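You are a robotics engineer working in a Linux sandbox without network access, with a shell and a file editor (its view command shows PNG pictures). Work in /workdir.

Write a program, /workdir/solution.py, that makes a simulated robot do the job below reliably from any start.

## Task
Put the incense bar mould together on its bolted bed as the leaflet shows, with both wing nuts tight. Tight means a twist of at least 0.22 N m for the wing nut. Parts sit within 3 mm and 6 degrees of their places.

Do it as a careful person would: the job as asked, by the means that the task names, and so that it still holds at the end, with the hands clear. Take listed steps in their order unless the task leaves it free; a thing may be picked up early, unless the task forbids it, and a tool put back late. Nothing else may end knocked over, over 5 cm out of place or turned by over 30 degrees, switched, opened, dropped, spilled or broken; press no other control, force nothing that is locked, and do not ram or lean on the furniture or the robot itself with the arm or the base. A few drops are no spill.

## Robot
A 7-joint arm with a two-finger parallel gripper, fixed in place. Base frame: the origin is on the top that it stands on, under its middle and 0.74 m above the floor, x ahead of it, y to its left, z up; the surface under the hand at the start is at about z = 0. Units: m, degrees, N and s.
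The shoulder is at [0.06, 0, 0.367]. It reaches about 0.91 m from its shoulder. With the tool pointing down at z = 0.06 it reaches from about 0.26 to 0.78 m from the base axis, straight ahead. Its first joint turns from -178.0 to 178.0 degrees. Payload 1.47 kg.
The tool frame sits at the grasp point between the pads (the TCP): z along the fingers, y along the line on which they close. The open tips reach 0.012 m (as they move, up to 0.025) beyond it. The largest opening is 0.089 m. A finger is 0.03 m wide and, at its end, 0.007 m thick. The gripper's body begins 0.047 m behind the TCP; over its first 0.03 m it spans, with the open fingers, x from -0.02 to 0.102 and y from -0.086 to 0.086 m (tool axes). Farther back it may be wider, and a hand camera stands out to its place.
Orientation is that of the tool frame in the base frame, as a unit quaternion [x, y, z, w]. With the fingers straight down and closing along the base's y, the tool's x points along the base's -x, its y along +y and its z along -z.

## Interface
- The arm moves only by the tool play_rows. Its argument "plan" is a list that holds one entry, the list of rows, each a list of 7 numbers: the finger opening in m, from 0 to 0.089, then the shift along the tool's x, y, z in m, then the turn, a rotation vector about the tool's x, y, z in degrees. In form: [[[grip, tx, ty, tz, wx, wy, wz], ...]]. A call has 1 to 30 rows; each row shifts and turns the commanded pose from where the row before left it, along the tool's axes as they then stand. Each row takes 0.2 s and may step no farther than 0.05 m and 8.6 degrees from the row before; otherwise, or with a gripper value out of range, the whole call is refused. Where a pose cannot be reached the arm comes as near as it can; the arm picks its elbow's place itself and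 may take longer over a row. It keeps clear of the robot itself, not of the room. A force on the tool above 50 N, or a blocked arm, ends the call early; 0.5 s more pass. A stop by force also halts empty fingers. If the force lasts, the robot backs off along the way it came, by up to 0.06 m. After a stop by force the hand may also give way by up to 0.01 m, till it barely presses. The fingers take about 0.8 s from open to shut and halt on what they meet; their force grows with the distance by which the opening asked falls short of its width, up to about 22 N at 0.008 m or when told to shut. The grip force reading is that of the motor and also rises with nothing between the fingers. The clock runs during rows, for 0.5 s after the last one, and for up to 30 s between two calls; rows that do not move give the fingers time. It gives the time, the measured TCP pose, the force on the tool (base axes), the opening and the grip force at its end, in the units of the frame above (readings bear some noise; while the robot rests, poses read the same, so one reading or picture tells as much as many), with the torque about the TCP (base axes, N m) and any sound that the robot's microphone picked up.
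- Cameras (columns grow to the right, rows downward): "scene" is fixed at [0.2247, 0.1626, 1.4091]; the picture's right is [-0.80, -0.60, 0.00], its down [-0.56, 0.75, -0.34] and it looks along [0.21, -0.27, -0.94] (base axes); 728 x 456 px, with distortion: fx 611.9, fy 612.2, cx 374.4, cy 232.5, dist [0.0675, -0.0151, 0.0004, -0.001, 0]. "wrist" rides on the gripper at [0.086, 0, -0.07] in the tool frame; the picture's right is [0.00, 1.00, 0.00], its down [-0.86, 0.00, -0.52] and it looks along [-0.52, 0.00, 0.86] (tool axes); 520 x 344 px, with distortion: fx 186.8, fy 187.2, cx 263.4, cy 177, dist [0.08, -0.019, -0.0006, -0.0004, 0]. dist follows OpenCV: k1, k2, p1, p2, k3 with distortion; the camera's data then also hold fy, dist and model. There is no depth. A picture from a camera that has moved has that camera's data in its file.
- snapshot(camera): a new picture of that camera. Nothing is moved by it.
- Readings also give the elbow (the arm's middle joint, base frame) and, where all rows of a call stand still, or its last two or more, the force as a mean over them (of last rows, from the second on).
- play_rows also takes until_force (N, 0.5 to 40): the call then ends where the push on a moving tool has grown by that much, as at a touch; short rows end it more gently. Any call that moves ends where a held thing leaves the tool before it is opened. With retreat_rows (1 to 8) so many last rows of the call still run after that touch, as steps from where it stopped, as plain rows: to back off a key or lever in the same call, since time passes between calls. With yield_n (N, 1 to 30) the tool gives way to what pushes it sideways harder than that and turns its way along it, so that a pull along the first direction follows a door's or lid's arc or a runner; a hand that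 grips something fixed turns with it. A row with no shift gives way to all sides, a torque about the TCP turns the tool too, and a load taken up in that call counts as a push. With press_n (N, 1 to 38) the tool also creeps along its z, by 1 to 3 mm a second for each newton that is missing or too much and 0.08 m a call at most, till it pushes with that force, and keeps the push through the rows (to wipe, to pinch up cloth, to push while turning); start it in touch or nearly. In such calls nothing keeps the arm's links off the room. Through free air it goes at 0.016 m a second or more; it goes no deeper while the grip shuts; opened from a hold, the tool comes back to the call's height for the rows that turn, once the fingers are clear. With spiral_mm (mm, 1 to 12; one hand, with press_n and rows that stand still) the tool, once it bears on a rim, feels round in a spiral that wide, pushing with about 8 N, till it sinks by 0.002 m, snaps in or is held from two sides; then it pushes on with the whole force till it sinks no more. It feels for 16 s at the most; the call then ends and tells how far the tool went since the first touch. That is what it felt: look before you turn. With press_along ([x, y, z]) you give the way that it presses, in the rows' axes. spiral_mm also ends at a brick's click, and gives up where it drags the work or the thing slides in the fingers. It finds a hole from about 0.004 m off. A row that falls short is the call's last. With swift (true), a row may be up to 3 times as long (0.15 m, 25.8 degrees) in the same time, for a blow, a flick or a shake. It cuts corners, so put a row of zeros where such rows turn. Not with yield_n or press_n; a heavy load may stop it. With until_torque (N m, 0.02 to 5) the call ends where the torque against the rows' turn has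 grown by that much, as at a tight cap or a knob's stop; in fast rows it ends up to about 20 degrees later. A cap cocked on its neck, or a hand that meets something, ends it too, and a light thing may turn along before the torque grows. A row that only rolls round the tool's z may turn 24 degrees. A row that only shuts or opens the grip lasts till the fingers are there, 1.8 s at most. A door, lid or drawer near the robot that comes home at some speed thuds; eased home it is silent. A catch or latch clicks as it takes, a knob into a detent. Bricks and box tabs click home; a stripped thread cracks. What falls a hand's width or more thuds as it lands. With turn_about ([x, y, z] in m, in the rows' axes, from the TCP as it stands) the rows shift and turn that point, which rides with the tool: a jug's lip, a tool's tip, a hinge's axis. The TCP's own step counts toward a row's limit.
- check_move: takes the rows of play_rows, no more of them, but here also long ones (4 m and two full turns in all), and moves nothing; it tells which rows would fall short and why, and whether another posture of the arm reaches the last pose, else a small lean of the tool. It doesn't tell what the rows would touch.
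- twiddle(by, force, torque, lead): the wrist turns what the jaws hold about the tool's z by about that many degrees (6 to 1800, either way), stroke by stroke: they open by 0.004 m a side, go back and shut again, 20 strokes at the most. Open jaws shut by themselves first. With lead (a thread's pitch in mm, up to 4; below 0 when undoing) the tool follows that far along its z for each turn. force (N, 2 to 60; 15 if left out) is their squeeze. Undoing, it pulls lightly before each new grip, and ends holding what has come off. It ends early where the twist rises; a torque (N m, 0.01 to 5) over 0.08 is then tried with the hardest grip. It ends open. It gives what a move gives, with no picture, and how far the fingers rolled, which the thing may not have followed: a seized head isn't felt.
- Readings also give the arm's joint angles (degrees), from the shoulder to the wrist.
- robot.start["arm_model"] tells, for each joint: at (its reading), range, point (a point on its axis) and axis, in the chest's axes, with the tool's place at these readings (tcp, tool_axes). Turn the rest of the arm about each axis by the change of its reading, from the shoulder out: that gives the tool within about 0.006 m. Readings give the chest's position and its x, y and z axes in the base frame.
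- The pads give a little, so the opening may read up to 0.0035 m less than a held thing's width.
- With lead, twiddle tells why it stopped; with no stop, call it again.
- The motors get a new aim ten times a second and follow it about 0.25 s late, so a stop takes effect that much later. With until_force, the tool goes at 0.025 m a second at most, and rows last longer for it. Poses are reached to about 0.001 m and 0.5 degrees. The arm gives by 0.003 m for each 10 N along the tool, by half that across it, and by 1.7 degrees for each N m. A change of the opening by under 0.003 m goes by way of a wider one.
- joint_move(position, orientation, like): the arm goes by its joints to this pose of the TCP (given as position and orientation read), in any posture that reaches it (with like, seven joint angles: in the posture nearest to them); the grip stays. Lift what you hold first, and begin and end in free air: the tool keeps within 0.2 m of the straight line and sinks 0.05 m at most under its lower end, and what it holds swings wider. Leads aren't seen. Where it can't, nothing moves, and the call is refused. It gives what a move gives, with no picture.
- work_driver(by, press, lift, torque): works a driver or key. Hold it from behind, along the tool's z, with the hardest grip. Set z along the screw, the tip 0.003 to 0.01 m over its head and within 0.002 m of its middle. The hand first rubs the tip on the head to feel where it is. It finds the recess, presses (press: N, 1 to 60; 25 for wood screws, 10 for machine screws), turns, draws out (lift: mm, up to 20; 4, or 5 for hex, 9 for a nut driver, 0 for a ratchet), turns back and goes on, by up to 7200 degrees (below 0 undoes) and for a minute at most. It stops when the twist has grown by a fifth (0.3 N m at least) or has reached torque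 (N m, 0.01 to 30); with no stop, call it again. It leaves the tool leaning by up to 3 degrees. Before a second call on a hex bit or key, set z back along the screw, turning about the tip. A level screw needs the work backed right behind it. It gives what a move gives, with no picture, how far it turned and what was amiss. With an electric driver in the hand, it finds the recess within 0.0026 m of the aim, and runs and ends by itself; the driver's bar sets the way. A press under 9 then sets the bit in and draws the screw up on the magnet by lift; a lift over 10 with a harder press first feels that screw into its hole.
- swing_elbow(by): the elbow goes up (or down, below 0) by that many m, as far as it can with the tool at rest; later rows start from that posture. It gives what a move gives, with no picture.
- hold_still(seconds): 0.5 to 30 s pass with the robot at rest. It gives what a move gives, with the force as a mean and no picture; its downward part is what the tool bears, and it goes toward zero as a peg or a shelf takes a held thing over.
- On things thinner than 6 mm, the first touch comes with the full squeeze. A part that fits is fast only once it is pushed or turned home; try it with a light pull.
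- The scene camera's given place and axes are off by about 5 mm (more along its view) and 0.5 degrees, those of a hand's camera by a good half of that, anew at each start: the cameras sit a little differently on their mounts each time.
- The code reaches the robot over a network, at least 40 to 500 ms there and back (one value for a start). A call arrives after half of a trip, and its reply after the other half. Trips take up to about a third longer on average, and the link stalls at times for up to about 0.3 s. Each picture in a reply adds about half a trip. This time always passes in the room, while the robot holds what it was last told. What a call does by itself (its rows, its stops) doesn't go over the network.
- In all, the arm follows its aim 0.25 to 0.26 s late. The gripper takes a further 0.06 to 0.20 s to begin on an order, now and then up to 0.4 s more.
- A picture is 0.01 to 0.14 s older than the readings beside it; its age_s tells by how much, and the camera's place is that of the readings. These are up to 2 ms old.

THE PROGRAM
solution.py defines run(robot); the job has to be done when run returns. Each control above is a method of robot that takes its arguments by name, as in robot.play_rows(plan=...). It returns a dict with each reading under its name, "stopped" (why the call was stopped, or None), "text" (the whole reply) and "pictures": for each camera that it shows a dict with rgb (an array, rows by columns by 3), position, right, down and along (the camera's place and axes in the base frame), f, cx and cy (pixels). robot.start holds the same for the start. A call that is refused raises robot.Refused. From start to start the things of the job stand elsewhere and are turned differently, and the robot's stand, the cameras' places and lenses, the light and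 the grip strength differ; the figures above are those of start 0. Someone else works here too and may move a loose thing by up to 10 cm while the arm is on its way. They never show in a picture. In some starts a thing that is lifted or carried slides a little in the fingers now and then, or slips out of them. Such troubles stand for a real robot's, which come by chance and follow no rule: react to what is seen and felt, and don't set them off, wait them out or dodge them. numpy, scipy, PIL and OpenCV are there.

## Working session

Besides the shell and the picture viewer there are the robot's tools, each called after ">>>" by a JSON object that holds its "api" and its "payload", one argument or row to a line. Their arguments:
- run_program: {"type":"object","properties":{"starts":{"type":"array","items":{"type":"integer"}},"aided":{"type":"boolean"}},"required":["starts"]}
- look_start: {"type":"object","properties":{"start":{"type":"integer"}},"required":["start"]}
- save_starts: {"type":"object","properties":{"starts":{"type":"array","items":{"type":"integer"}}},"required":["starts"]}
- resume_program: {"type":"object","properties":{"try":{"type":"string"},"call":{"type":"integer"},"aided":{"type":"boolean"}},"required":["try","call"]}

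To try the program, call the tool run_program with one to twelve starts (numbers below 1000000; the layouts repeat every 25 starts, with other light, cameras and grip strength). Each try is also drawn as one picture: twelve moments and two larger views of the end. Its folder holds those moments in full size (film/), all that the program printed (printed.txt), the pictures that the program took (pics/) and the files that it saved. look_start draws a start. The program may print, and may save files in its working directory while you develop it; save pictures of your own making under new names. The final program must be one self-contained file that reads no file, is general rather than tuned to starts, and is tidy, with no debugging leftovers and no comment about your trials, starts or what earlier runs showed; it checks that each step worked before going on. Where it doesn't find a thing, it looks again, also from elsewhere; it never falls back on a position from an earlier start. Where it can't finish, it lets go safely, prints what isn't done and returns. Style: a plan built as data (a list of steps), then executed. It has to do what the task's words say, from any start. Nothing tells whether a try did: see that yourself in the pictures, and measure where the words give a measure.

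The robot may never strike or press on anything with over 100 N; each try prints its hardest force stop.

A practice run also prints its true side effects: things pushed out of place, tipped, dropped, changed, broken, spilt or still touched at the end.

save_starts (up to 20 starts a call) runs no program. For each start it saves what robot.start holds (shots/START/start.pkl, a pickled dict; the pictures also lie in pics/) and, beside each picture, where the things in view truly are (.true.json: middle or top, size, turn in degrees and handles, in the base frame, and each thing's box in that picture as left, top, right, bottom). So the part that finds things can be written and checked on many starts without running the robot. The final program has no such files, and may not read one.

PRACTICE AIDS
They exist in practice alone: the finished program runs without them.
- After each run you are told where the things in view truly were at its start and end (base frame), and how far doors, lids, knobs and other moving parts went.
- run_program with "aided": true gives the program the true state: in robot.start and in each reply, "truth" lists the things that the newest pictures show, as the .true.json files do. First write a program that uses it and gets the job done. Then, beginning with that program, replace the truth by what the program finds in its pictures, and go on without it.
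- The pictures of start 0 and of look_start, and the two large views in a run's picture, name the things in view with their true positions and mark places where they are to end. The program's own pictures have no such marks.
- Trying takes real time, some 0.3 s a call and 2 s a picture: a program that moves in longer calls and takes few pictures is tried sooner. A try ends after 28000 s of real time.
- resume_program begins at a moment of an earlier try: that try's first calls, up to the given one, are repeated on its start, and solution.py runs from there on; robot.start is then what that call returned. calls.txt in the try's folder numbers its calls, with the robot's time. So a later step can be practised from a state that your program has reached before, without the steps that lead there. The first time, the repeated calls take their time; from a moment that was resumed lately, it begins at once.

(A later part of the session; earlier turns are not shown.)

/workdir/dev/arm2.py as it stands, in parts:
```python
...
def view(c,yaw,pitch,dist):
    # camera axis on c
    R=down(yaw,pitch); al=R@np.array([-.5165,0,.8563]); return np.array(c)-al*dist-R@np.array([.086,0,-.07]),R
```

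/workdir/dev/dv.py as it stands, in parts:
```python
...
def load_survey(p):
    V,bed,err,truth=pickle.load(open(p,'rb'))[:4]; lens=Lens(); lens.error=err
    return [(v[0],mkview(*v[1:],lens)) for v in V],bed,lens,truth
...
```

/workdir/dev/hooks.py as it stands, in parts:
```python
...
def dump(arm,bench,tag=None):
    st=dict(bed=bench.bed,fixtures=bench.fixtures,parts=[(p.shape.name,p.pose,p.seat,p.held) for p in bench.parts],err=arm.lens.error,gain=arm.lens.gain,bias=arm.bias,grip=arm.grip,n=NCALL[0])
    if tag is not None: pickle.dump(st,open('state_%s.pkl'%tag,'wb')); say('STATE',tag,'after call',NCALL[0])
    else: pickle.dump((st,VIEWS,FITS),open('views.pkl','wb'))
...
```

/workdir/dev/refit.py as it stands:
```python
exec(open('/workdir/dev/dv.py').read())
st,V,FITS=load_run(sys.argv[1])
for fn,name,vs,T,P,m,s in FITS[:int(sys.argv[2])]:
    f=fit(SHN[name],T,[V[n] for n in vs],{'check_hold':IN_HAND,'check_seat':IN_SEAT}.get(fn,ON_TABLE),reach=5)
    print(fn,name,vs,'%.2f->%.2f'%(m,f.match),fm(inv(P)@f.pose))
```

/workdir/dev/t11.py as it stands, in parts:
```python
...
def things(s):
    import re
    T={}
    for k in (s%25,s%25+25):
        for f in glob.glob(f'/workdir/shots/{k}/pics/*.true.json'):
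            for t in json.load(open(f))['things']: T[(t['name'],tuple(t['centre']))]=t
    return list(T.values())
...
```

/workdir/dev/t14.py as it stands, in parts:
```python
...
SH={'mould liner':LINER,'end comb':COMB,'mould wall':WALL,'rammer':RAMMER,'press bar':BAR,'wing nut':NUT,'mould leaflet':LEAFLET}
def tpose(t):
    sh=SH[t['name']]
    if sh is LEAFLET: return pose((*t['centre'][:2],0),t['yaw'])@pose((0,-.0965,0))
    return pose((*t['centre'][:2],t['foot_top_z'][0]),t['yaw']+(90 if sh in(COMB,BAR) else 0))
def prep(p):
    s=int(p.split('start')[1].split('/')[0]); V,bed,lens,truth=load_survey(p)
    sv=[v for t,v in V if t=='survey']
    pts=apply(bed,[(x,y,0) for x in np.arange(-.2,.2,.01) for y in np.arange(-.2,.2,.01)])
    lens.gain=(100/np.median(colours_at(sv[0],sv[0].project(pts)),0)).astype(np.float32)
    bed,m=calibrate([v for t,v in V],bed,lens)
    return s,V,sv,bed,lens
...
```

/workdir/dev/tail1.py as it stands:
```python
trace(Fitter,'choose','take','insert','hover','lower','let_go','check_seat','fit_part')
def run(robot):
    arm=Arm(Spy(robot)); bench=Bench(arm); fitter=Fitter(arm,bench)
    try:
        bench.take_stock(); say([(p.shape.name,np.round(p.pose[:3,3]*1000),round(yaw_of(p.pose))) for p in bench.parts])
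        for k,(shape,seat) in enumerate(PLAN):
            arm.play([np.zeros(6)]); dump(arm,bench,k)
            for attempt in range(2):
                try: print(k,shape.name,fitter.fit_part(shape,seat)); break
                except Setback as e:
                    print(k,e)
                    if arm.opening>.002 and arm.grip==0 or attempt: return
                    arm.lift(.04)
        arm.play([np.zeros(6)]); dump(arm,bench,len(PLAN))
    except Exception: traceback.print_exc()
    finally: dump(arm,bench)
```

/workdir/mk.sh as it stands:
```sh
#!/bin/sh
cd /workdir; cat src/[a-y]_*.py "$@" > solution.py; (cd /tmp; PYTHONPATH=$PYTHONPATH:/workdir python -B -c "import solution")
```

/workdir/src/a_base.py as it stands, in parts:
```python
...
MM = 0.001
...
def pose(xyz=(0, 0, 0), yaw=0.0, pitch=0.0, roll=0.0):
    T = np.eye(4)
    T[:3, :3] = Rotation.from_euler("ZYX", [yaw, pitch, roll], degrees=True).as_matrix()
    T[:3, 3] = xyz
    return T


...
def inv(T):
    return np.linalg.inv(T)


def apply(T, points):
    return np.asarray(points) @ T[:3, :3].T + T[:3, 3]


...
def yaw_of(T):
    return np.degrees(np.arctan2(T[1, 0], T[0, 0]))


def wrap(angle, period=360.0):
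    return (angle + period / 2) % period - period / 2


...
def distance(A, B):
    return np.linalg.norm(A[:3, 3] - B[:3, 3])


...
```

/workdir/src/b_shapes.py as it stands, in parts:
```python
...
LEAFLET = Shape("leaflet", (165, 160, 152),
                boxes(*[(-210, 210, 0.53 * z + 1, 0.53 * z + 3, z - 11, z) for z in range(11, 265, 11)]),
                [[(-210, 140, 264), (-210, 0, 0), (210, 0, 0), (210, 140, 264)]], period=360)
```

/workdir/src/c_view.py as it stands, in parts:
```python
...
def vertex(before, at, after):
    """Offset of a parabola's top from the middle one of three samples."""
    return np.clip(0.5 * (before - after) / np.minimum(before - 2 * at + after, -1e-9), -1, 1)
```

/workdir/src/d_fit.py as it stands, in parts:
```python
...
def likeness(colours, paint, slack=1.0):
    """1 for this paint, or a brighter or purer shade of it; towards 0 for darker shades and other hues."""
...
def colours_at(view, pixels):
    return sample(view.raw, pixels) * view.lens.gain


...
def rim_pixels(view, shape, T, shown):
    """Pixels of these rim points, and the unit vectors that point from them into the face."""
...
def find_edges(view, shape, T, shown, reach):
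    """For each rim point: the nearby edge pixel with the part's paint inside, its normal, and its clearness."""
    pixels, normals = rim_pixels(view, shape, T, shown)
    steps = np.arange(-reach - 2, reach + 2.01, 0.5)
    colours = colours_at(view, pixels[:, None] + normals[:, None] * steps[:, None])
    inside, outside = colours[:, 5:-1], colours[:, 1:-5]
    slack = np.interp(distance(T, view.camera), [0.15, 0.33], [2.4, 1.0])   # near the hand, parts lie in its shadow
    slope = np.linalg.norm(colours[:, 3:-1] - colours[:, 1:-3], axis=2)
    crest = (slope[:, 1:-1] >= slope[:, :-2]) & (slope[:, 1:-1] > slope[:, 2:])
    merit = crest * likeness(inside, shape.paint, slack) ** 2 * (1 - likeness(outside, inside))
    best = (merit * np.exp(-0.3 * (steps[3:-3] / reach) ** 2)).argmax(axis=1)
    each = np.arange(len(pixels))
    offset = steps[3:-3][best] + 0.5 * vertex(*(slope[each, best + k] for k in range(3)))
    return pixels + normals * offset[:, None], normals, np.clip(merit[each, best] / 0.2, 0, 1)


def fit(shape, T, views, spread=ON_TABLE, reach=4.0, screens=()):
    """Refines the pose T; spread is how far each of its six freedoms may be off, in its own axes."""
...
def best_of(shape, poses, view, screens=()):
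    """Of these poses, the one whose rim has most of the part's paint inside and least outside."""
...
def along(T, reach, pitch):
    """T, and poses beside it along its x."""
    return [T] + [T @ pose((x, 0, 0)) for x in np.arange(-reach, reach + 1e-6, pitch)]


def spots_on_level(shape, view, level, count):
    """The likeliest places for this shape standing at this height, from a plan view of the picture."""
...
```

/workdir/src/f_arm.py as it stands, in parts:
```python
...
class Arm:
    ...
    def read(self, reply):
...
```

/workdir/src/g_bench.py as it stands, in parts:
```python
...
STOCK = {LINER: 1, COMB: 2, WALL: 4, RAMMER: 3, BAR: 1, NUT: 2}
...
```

```bash
cd /workdir && cat > dev/t16.py <<'E'
exec(open('/workdir/dev/t14.py').read().split("if __name__")[0])
out=[]
for p in sorted(glob.glob('/workdir/runs/009_*/survey.pkl'))[int(sys.argv[1])::2]:
    s,V,sv,bed,lens=prep(p); T=things(s)
    for name,sh in SH.items():
        if sh is LEAFLET: continue
        tr=[tpose(t) for t in T if t['name']==name]
        c=[(i,best_of(sh,[P@pose(yaw=y) for y in range(0,sh.period,12)],v)) for i,v in enumerate(sv) for lv in sh.levels for P in spots_on_level(sh,v,lv*MM,STOCK[sh]+2)]
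        out.append((p,sh.name,tr,c,bed,lens.error,lens.gain))
pickle.dump(out,open('/tmp/cand%s.pkl'%sys.argv[1],'wb'))
E
(OMP_NUM_THREADS=1 python dev/t16.py 0 & OMP_NUM_THREADS=1 python dev/t16.py 1; wait)
cat > dev/t17.py <<'E'
exec(open('/workdir/dev/t14.py').read().split("if __name__")[0])
PAR=eval(sys.argv[1])
def find_edges(view, shape, T, shown, reach):
    pixels, normals = rim_pixels(view, shape, T, shown)
    steps = np.arange(-reach - 2, reach + 2.01, 0.5)
    colours = colours_at(view, pixels[:, None] + normals[:, None] * steps[:, None])
    inside, outside = colours[:, 5:-1], colours[:, 1:-5]
    slack = np.interp(distance(T, view.camera), [0.15, 0.33], [2.4, PAR[0]])
    slope = np.linalg.norm(colours[:, 3:-1] - colours[:, 1:-3], axis=2)
    crest = (slope[:, 1:-1] >= slope[:, :-2]) & (slope[:, 1:-1] > slope[:, 2:])
    merit = crest * likeness(inside, shape.paint, slack) ** 2 * (1 - likeness(outside, inside))
    best = (merit * np.exp(-0.3 * (steps[3:-3] / reach) ** 2)).argmax(axis=1)
    each = np.arange(len(pixels))
    offset = steps[3:-3][best] + 0.5 * vertex(*(slope[each, best + k] for k in range(3)))
    return pixels + normals * offset[:, None], normals, np.clip(merit[each, best] / PAR[1], 0, 1)
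C=pickle.load(open('/tmp/cand0.pkl','rb'))+pickle.load(open('/tmp/cand1.pkl','rb')); cache={}
res={}
for p,name,tr,c,bed,err,gain in C:
    if p not in cache:
        V,_,lens,_=load_survey(p); lens.error=err; lens.gain=gain; cache[p]=[v for t,v in V if t=='survey']
    sv=cache[p]; sh=SHN[name]; found=[]
    for i,T in c:
        f=fit(sh,T,[sv[i]],reach=3)
        if f.match>.5: found.append(fit(sh,best_of(sh,along(f.pose,.03,1.5*MM),sv[i]),[sv[i]],reach=2))
    found=[f for f in found if f.seen>.6 and -.44<apply(inv(bed),f.pose[:3,3])[0]<.55]
    good=[max([f.match for f in found if distance(f.pose,q)<.005 and abs(wrap(yaw_of(f.pose)-yaw_of(q),sh.period))<12 and abs(f.pose[2,3]-q[2,3])<.002],default=0) for q in tr]
    bad=[f.match for f in found if all(np.linalg.norm((f.pose-q)[:2,3])>.015 for q in tr)]
    r=res.setdefault(name,[[],[]]); r[0]+=good; r[1]+=bad
print(PAR)
for n,(g,b) in res.items(): print('  ',n,np.round(sorted(g)[:6],2),np.round(sorted(b)[::-1][:5],2))
E
export OMP_NUM_THREADS=1
time (python dev/t17.py "(1.0,.2)" > /tmp/a1 & python dev/t17.py "(1.0,.08)" > /tmp/a2; wait; python dev/t17.py "(1.4,.2)" >/tmp/a3 & python dev/t17.py "(1.4,.12)" >/tmp/a4; wait); cat /tmp/a1 /tmp/a2 /tmp/a3 /tmp/a4
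```

```text
Traceback (most recent call last):
Traceback (most recent call last):
  File "/workdir/dev/t16.py", line 1, in <module>
    exec(open('/workdir/dev/t14.py').read().split("if __name__")[0])
    ~~~~^^^^^^^^^^^^^^^^^^^^^^^^^^^^^^^^^^^^^^^^^^^^^^^^^^^^^^^^^^^^
  File "<string>", line 1
    exec(open('/workdir/dev/t11.py').read().split("
                                                  ^
SyntaxError: unterminated string literal (detected at line 1)
  File "/workdir/dev/t16.py", line 1, in <module>
    exec(open('/workdir/dev/t14.py').read().split("if __name__")[0])
    ~~~~^^^^^^^^^^^^^^^^^^^^^^^^^^^^^^^^^^^^^^^^^^^^^^^^^^^^^^^^^^^^
  File "<string>", line 1
    exec(open('/workdir/dev/t11.py').read().split("
                                                  ^
SyntaxError: unterminated string literal (detected at line 1)
Traceback (most recent call last):
  File "/workdir/dev/t17.py", line 1, in <module>
    exec(open('/workdir/dev/t14.py').read().split("if __name__")[0])
    ~~~~^^^^^^^^^^^^^^^^^^^^^^^^^^^^^^^^^^^^^^^^^^^^^^^^^^^^^^^^^^^^
  File "<string>", line 1
    exec(open('/workdir/dev/t11.py').read().split("
                                                  ^
SyntaxError: unterminated string literal (detected at line 1)
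Traceback (most recent call last):
  File "/workdir/dev/t17.py", line 1, in <module>
    exec(open('/workdir/dev/t14.py').read().split("if __name__")[0])
    ~~~~^^^^^^^^^^^^^^^^^^^^^^^^^^^^^^^^^^^^^^^^^^^^^^^^^^^^^^^^^^^^
  File "<string>", line 1
    exec(open('/workdir/dev/t11.py').read().split("
                                                  ^
SyntaxError: unterminated string literal (detected at line 1)
Traceback (most recent call last):
Traceback (most recent call last):
  File "/workdir/dev/t17.py", line 1, in <module>
    exec(open('/workdir/dev/t14.py').read().split("if __name__")[0])
    ~~~~^^^^^^^^^^^^^^^^^^^^^^^^^^^^^^^^^^^^^^^^^^^^^^^^^^^^^^^^^^^^
  File "<string>", line 1
    exec(open('/workdir/dev/t11.py').read().split("
                                                  ^
SyntaxError: unterminated string literal (detected at line 1)
  File "/workdir/dev/t17.py", line 1, in <module>
    exec(open('/workdir/dev/t14.py').read().split("if __name__")[0])
    ~~~~^^^^^^^^^^^^^^^^^^^^^^^^^^^^^^^^^^^^^^^^^^^^^^^^^^^^^^^^^^^^
  File "<string>", line 1
    exec(open('/workdir/dev/t11.py').read().split("
                                                  ^
SyntaxError: unterminated string literal (detected at line 1)

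real	0m0.180s
user	0m0.230s
sys	0m0.084s
```

```bash
cd /workdir && sed -i '1s/.*/exec(open("\/workdir\/dev\/t14.py").read().split("\\nif __name__")[0])/' dev/t16.py dev/t17.py && export OMP_NUM_THREADS=1 && (python dev/t16.py 0 & python dev/t16.py 1; wait)
time (python dev/t17.py "(1.0,.2)" > /tmp/a1 & python dev/t17.py "(1.0,.08)" > /tmp/a2; wait; python dev/t17.py "(1.4,.2)" >/tmp/a3 & python dev/t17.py "(1.4,.12)" >/tmp/a4; wait); cat /tmp/a1 /tmp/a2 /tmp/a3 /tmp/a4
```

```text
(1.0, 0.2)
   liner [0.99 1.   1.   1.   1.   1.  ] []
   end comb [0.85 0.88 0.9  0.91 0.92 0.92] []
   wall [0.84 0.86 0.87 0.9  0.9  0.9 ] [0.78 0.75 0.64 0.64 0.64]
   rammer [0.65 0.71 0.75 0.75 0.77 0.79] []
   press bar [0.71 0.74 0.76 0.78 0.81 0.88] []
   wing nut [0.   0.6  0.68 0.69 0.73 0.74] []
(1.0, 0.08)
   liner [1. 1. 1. 1. 1. 1.] []
   end comb [0.95 0.96 0.96 0.97 0.97 0.97] []
   wall [0.86 0.9  0.9  0.9  0.9  0.95] [0.8  0.78 0.78 0.75 0.75]
   rammer [0.84 0.91 0.92 0.92 0.93 0.93] []
   press bar [0.82 0.91 0.93 0.94 0.96 0.96] []
   wing nut [0.   0.83 0.87 0.92 0.93 0.93] [0.53]
(1.4, 0.2)
   liner [1. 1. 1. 1. 1. 1.] []
   end comb [0.95 0.96 0.96 0.96 0.96 0.97] []
   wall [0.9  0.9  0.9  0.9  0.9  0.95] [0.78 0.75 0.65 0.64 0.64]
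   rammer [0.82 0.86 0.89 0.9  0.9  0.9 ] []
   press bar [0.82 0.91 0.94 0.95 0.95 0.95] []
   wing nut [0.   0.79 0.85 0.9  0.91 0.91] [0.51]
(1.4, 0.12)
   liner [1. 1. 1. 1. 1. 1.] []
   end comb [0.96 0.96 0.97 0.98 0.98 0.98] []
   wall [0.9 0.9 0.9 0.9 0.9 0.9] [0.78 0.75 0.73 0.69 0.69]
   rammer [0.89 0.93 0.93 0.95 0.95 0.96] []
   press bar [0.86 0.96 0.97 0.97 0.98 0.98] []
   wing nut [0.   0.93 0.94 0.96 0.97 0.97] [0.55]
real	1m47.056s
user	3m24.093s
sys	0m1.279s
```

```bash
cd /workdir && sed -i 's/\[0.15, 0.33\], \[2.4, 1.0\]/[0.15, 0.33], [2.4, 1.4]/; s/merit\[each, best\] \/ 0.2, 0, 1/merit[each, best] \/ 0.12, 0, 1/' src/d_fit.py && python dev/refit.py 010_start5 20; ls runs/010_start5; grep -n STATE runs/010_start5/log.txt; head -70 runs/010_start5/log.txt | cut -c1-260
```

```text
check_place liner [21] 0.99->1.00 [ 0.  0. -0.] [-0.  0. -0.]
check_place liner [23] 1.00->1.00 [-0. -0. -0.] [ 0.  0. -0.]
check_hold liner [29] 0.96->0.97 [-0. -0.  0.] [-0.  0.  0.]
check_hold liner [31] 0.96->0.97 [-0. -0.  0.] [-0.  0.  0.]
check_seat liner [40, 42] 0.98->0.89 [-0. -0.  0.] [-0. -0.  0.]
check_place end comb [45] 0.93->0.95 [ 0.  0. -0.] [-0.  0. -0.]
check_place end comb [47] 0.42->0.87 [ 0.1  0.  -0. ] [-0.  0. -0.]
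check_place end comb [50] 0.88->0.90 [ 0. -0. -0.] [-0. -0. -0.]
check_place end comb [52] 0.93->0.96 [ 0. -0. -0.] [-0. -0.  0.]
check_hold end comb [61] 0.38->0.83 [-0.2  0.  -0. ] [ 0.1 -0.1  0. ]
check_hold end comb [63] 0.38->0.82 [-0.2  0.  -0. ] [ 0.1 -0.1  0. ]
check_hold end comb [73] 0.39->0.82 [-0.1  0.   0. ] [ 0.1 -0.1  0. ]
check_hold end comb [80] 0.39->0.85 [-0.4 -0.  -0.1] [ 0.1 -0.1  0.1]
check_hold end comb [86] 0.37->0.84 [-0.3  0.  -0.1] [ 0.1 -0.1 -0. ]
check_hold end comb [92] 0.38->0.85 [-0.2  0.  -0. ] [ 0.1 -0.1  0. ]
check_hold end comb [98] 0.39->0.84 [-0.2  0.  -0. ] [ 0.1 -0.1  0. ]
check_hold end comb [106] 0.36->0.79 [-0.2  0.  -0. ] [ 0.1 -0.1  0. ]
check_hold end comb [114] 0.35->0.79 [-0.1  0.  -0. ] [ 0.1 -0.   0. ]
check_hold end comb [120] 0.37->0.84 [-0.1  0.  -0. ] [ 0.1 -0.1  0. ]
check_hold end comb [127] 0.35->0.82 [-0.1  0.  -0. ] [ 0.1 -0.1 -0. ]
calls.txt
film
film.png
log.txt
pics
printed.txt
solution.py
state_0.pkl
state_1.pkl
views.pkl
13:STATE 0 after call 19
49:STATE 1 after call 43
  #1 t2 play n5 d[  0.    0.  -89.4] r[0. 0. 0.]  p [453.2  95.3 380.4] F [-0.2, -1.0, -0.6] T [0.01, 0.0, 0.0] w88.8 J [  87  -34  -59  121  -29   79 -141]
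  #2 t5 join n1 d[0. 0. 0.] r[0. 0. 0.]  p [ 387.6 -119.1  388.2] F [-1.1, -0.7, 0.3] T [0.01, -0.01, 0.01] w88.8 J [-20 -39   0 146   0  57   0]
  #3 t6 play n2 d[ 0.3  0.1 -0.1] r[ 0.1 -0.1 -0. ]  p [ 387.7 -119.   388.2] F [0.4, 1.1, 0.0] T [0.02, 0.02, -0.01] w88.8 J [-19 -39   0 146   0  57   0]
  #5 t9 play n5 d[-33.5  83.4  62.5] r[-3.9 -0.3 13.6]  p [ 338.2 -189.1  322.9] F [0.4, -0.6, 0.2] T [0.05, 0.02, 0.01] w88.8 J [-28 -39  -6 156  -5  47   4]
  #7 t12 play n8 d[-94.8 182.1 -20.4] r[ -6.5 -12.3  36.3]  p [ 139.8 -233.   321.1] F [-0.4, 0.6, -0.5] T [0.02, 0.01, -0.01] w88.8 J [-50 -54 -17 158 -15  71  15]
  #9 t17 play n17 d[ 256.7 -354.2   89.5] r[ 13.4  23.  -49.1]  p [ 560.8 -179.3  297.4] F [-0.4, -0.4, 0.1] T [0.0, -0.06, 0.01] w88.8 J [-14   0  -6 133   0  21   0]
  #11 t26 play n20 d[-146.8  -55.1   71.1] r[  16.9  -11.  -116.3]  p [ 385.4 -229.2  190.8] F [-0.3, -0.5, 0.3] T [0.01, 0.0, 0.04] w88.8 J [ -18    0  -17  143    0   38 -130]
  #13 t30 play n13 d[ -5.5 -18.1  40.6] r[ 0.2  0.2 84.9]  p [ 364.9 -223.   150.1] F [0.6, 0.1, -0.7] T [0.01, -0.01, -0.03] w88.8 J [-18   3 -18 148   2  29 -49]
  #15 t34 play n14 d[ 16.4  -9.2 -80.2] r[-0.  -0.  90.2]  p [ 385.6 -223.2  229.8] F [0.2, 0.0, 0.5] T [-0.04, 0.01, -0.02] w88.8 J [-19  -6 -16 141  -2  45  47]
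  #17 t37 play n13 d[-11.3  -7.4  59.6] r[-0.2  0.3 84.7]  p [ 400.7 -216.   170.8] F [-0.3, 0.3, 0.7] T [-0.02, 0.02, -0.03] w88.8 J [-19   4 -14 142   1  35 131]
[('liner', array([ 165., -374.,   14.]), 0), ('end comb', array([ 448., -101.,   -0.]), 159), ('end comb', array([ 220., -138.,   -0.]), -91), ('wall', array([ 630., -137.,    8.]), 176), ('wall', array([634., -75.,   8.]), 176), ('wall', array([ 632., -106., 
  #19 t61 play n1 d[0. 0. 0.] r[0. 0. 0.]  p [ 400.8 -215.9  171. ] F [0.3, -0.4, -0.8] T [0.01, 0.02, -0.02] w88.8 J [-19   4 -14 142   1  35 131] mean force: [-0.21, 0.11, -0.03]
STATE 0 after call 19
fit_part liner
choose
  chose [ 165. -374.   14.] grasp [45.  0. 20.] lean 0 drop 2.0 span/roll [array([338., -68.]), array([365., -31.])] cpu 5.2
take liner
  #20 t71 play n23 d[ 82.6 115.2  85. ] r[   0.1   -0.  -164.3]  p [ 212.5 -375.3   85.3] F [-1.0, 0.6, -0.1] T [-0.01, 0.0, 0.01] w76.0 J [-65  18  -3 142   2  20 -70]
  fit check_place liner [21] m0.99 s1.00 moved [ 0.1 -0.9 -0. ] [-0.  -0.  -0.1]
  #22 t73 play n4 d[-2.4 -0.1 39.2] r[-0.3  0.3  0.3]  p [ 209.5 -375.2   45.7] F [0.0, 0.2, 0.6] T [-0.01, -0.01, -0.02] w76.0 J [-66  26  -2 141   4  13 -71]
  fit check_place liner [23] m1.00 s0.69 moved [-0.  0. -0.] [ 0.  0. -0.]
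  #24 t74 play n2 d[1. 0. 0.] r[0. 0. 0.]  p [ 209.5 -375.2   45.9] F [0.6, -0.5, -0.3] T [-0.03, -0.05, 0.01] w76.0 J [-66  26  -2 141   4  13 -71]
  #25 t76 play n1 d[-0.  -0.  11.8] r[ 0.  0. -0.] {'until_force': 5} p [ 210.5 -374.9   34.5] F [-0.2, -1.0, -0.2] T [-0.02, 0.03, -0.01] w76.0 J [-66  28  -1 141   4  11 -71]
  #26 t78 play n2 d[0. 0. 0.] r[0. 0. 0.]  p [ 210.5 -374.8   34.5] F [0.6, 0.2, 0.3] T [0.04, -0.02, -0.02] w59.8 J [-66  28  -1 141   4  11 -71] mean force: [-0.07, 0.04, 0.08]
  #27 t79 play n3 d[  0.1  -0.  -14. ] r[0. 0. 0.]  p [ 208.4 -376.7   47.3] F [-0.5, 0.5, -1.5] T [0.01, -0.04, 0.0] w59.8 J [-66  25  -2 141   4  13 -71]
insert liner
  #28 t84 play n20 d[ 221.8 -157.4  -32.6] r[ 0.  -0.  -0.2]  p [ 431.  -218.1   80.5] F [0.7, -0.6, -0.6] T [0.01, -0.04, -0.04] w59.8 J [-41  22   9 137  -9  21 -24]
  fit check_hold liner [29] m0.96 s0.54 moved [-0.3 -0.2 -0.6] [ 0.  -0.  -0.2]
hover liner
  #30 t85 play n3 d[-0.3  1.3 16.8] r[ 0.1  0.1 -0. ]  p [ 429.7 -218.9   64.6] F [0.3, 0.7, -1.2] T [0.0, -0.03, 0.03] w59.8 J [-40  25   8 137 -10  19 -23]
  fit check_hold liner [31] m0.96 s0.54 moved [ 0. -0. -0.] [-0. -0. -0.]
  #32 t87 play n2 d[1. 0. 0.] r[-0.  0. -0.]  p [ 431.8 -219.6   64. ] F [0.5, 0.2, -1.3] T [0.01, 0.02, 0.0] w59.8 J [-40  25   8 136 -10  19 -23]
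  #33 t88 play n2 d[-1. -0. -0.] r[ 0.  0. -0.]  p [ 430.3 -219.7   63.9] F [-0.1, -0.1, -0.4] T [-0.02, 0.0, 0.0] w59.8 J [-40  25   8 136 -10  19 -23]
lower liner
  #34 t89 play n1 d[-0.  -0.   7.6] r[ 0.  0. -0.] {'until_force': 5} p [ 429.9 -219.9   56.7] F [0.3, -0.2, 0.0] T [0.02, -0.01, 0.04] w59.8 J [-40  26   7 136 -11  18 -23]
  #35 t90 play n1 d[-0.  -0.   9.4] r[ 0.  0. -0.] {'until_force': 5} p [ 430.2 -219.7   47.5] F [0.6, 0.6, -1.0] T [-0.03, -0.03, -0.01] w59.8 J [-39  28   7 136 -11  16 -23]
  #36 t91 play n1 d[-0.  -0.   9.2] r[ 0.  0. -0.] {'until_force': 5} p [ 429.9 -219.5   37.7] F [1.0, -0.3, -0.9] T [0.02, -0.06, 0.0] w59.8 J [-38  30   6 135 -12  15 -22]
  #37 t92 play n1 d[-0.  -0.   5.6] r[ 0.  0. -0.] {'until_force': 5} p [ 431.1 -219.2   33.3] F [0.4, 0.0, 0.4] T [0.06, -0.02, 0.01] w59.8 J [-38  31   6 135 -12  15 -22] stopped in row 1: the force on the tool changed by as much as was asked; the commanded 
  -> lower True
let_go liner
  #38 t94 play n2 d[0. 0. 0.] r[0. 0. 0.]  p [ 431.1 -219.2   33.3] F [0.1, 0.0, -0.6] T [0.01, 0.02, 0.0] w76.1 J [-38  31   6 135 -12  15 -22] mean force: [0.21, -0.21, -0.08]
check_seat liner
  #39 t95 play n3 d[  0.1   0.  -25. ] r[-0.  0. -0.]  p [ 431.2 -219.    58.3] F [0.1, 0.0, 1.0] T [-0.01, 0.01, -0.02] w76.1 J [-39  26   7 136 -10  18 -23]
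  #41 t97 play n6 d[  0.1   0.  -50. ] r[ 0. -0.  0.]  p [ 430.4 -218.9  109.2] F [-0.3, -0.2, -0.5] T [0.0, -0.03, 0.0] w76.1 J [-42  17  10 137  -7  26 -26]
  fit check_seat liner [40, 42] m0.98 s0.86 moved [0.6 0.2 1.8] [-0.2  0.2 -0.1]
  -> check_seat True
  -> fit_part True
  #43 t98 play n1 d[0. 0. 0.] r[0. 0. 0.]  p [ 430.3 -218.9  109. ] F [0.4, 0.0, -0.3] T [-0.01, -0.02, 0.01] w76.1 J [-42  17  10 137  -7  26 -26] mean force: [-0.08, 0.09, 0.28]
STATE 1 after call 43
fit_part end comb
choose
  chose [ 448. -101.   -0.] grasp [-0. -0. 38.] lean 0 drop 0.0 span/roll [array([335.,   6.]), array([402.,  62.])] cpu 0.1
take end comb
  #44 t100 play n5 d[   3.  -118.     8.6] r[-0.  -0.2 21. ]  p [ 449.2 -101.6  100.3] F [0.0, 0.2, -0.2] T [0.04, -0.01, 0.02] w38.3 J [-24  15   9 143  -7  22  11]
  fit check_place end comb [45] m0.93 s1.00 moved [ 0.1  0.7 -0. ] [ 0.   0.  -0.1]
  #46 t102 play n4 d[-0.6 -0.2 39.6] r[ 0.1 -0.   0.3]  p [ 448.6 -102.    59.4] F [-0.1, 0.3, 0.5] T [-0.01, -0.04, -0.01] w38.3 J [-22  23   6 142  -9  15  13]
  fit check_place end comb [47] m0.42 s1.00 moved [-0.1  0.1 -0. ] [-0.   0.   0.1]
SETBACK in take the end comb is not where it was
SETBACK in fit_part the end comb is not where it was
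  #48 t104 play n3 d[ -0.1   0.  -40. ] r[ 0.  0. -0.]  p [ 446.9 -100.7   98.1] F [-0.3, 0.3, -0.8] T [-0.01, -0.01, 0.0] w38.3 J [-24  15   8 144  -6  21  11]
fit_part end comb
choose
  chose [ 220. -138.   -0.] grasp [ 5.  0. 42.] lean 30 drop 0.0 span/roll [array([254.,  36.]), array([ 368., -101.])] cpu 0.5
take end comb
  #49 t109 play n21 d[-87.8 208.3  -5. ] r[ 17.5 -25.6  68.9]  p [ 221.6 -142.8  104.8] F [0.4, 0.5, -0.1] T [-0.02, -0.02, -0.02] w38.3 J [-45   3 -10 159  25  46  14]
  fit check_place end comb [50] m0.88 s1.00 moved [-0.1 -0.3 -0. ] [ 0.  -0.  -0.3]
  #51 t111 play n4 d[20.7  0.8 34.7] r[ 0.  -0.   0.3]  p [ 221.6 -143.5   65.4] F [0.0, -0.7, 0.2] T [-0.01, 0.0, 0.0] w37.9 J [-48  13  -5 158  31  39   9]
  fit check_place end comb [52] m0.93 s1.00 moved [ 0.1 -0.1 -0. ] [ 0. -0.  0.]
  #53 t113 play n2 d[ 0.  1. -0.] r[ 0.5  0.  -0. ]  p [ 221.  -144.4   65.5] F [0.3, 0.3, 0.0] T [-0.01, -0.01, -0.01] w38.4 J [-48  13  -6 157  32  39   8]
  #54 t114 play n2 d[-0.9  0.   0.5] r[ 0.  0. -0.]  p [ 220.8 -142.9   65.4] F [0.7, -0.1, 0.0] T [0.03, -0.02, -0.01] w38.4 J [-48  13  -6 158  32  39   8]
```

```bash
cd /workdir && ./mk.sh dev/hooks.py dev/tail1.py && cat dev/mont.py; ls start0/pics
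```

```text
import sys
from PIL import Image
def mont(files,out,cols=2,scale=1.5,crop=None):
    ims=[Image.open(f).convert('RGB') if isinstance(f,str) else Image.fromarray(f) for f in files]
    if crop: ims=[i.crop(crop) for i in ims]
    ims=[i.resize((int(i.width*scale),int(i.height*scale)),Image.BICUBIC) for i in ims]
    w=max(i.width for i in ims);h=max(i.height for i in ims)
    M=Image.new('RGB',(w*cols,h*((len(ims)+cols-1)//cols)))
    for k,i in enumerate(ims): M.paste(i,((k%cols)*w,(k//cols)*h))
    M.save(out)
if __name__=='__main__':
    mont(sys.argv[4:],sys.argv[1],int(sys.argv[2]),float(sys.argv[3]))
000_scene.json
000_scene.png
000_wrist.json
000_wrist.png
```

>>> {"api": "run_program", "payload": {
  "starts": [5],
  "aided": true
}}

```text
start 5: the program ran to its end; ended at 478 s after 348 calls; force stops 0; side effects: none; picture: runs/011_start5/film.png
truly, at the start (base frame, m): mould liner middle [0.165, -0.375, 0.017], turned 180.0 degrees; end comb middle [0.449, -0.101, 0.015], turned 69.0 degrees; end comb middle [0.221, -0.138, 0.015], turned 179.0 degrees; mould wall middle [0.635, -0.075, 0.023], turned 176.0 degrees; mould wall middle [0.633, -0.106, 0.023], turned 176.0 degrees; mould wall middle [0.631, -0.137, 0.023], turned 176.0 degrees; mould wall middle [0.629, -0.168, 0.023], turned 176.0 degrees; rammer middle [0.626, -0.206, 0.032], turned 176.0 degrees; rammer middle [0.624, -0.246, 0.032], turned 176.0 degrees; rammer middle [0.621, -0.286, 0.032], turned 176.0 degrees; press bar middle [0.064, -0.259, 0.006], turned -154.0 degrees; wing nut middle [0.36, -0.069, 0.011], turned 148.0 degrees; wing nut middle [0.54, -0.359, 0.011], turned 153.0 degrees; parts rack middle [0.628, -0.18, 0.009], turned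 176.0 degrees
truly, at the end (base frame, m): mould liner middle [0.386, -0.22, 0.015], turned -180.0 degrees; end comb middle [0.48, -0.219, 0.033], turned 0.0 degrees; end comb middle [0.29, -0.22, 0.033], turned 180.0 degrees; mould wall middle [0.385, -0.229, 0.033], turned -180.0 degrees; mould wall middle [0.384, -0.193, 0.033], turned -180.0 degrees; mould wall middle [0.386, -0.246, 0.033], turned 180.0 degrees; mould wall middle [0.385, -0.211, 0.033], turned 180.0 degrees; rammer middle [0.385, -0.238, 0.042], turned 180.0 degrees; rammer middle [0.386, -0.201, 0.042], turned -180.0 degrees; rammer middle [0.385, -0.22, 0.042], turned -180.0 degrees; press bar middle [0.384, -0.219, 0.082], turned 180.0 degrees; wing nut middle [0.36, -0.069, 0.011], turned 148.0 degrees; wing nut middle [0.54, -0.359, 0.011], turned 153.0 degrees; parts rack middle [0.628, -0.18, 0.009], turned 176.0 degrees; mould leaflet middle [0.385, -0.534, 0.133], turned 180.0 degrees
truly, parts that move: brown mailer right inner wall turns from 90 (shut) to 0 (open) degrees: -0 at the start, -0 to -0 on the way, -0 at the end; brown mailer right wall top turns from 90 (shut) to 0 (open) degrees: -0 at the start, -0 to -0 on the way, -0 at the end
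0 liner True
1 end comb True
2 end comb True
3 wall True
4 wall True
5 wall True
6 wall True
7 rammer True
8 rammer False
9 rammer True
10 press bar True
```

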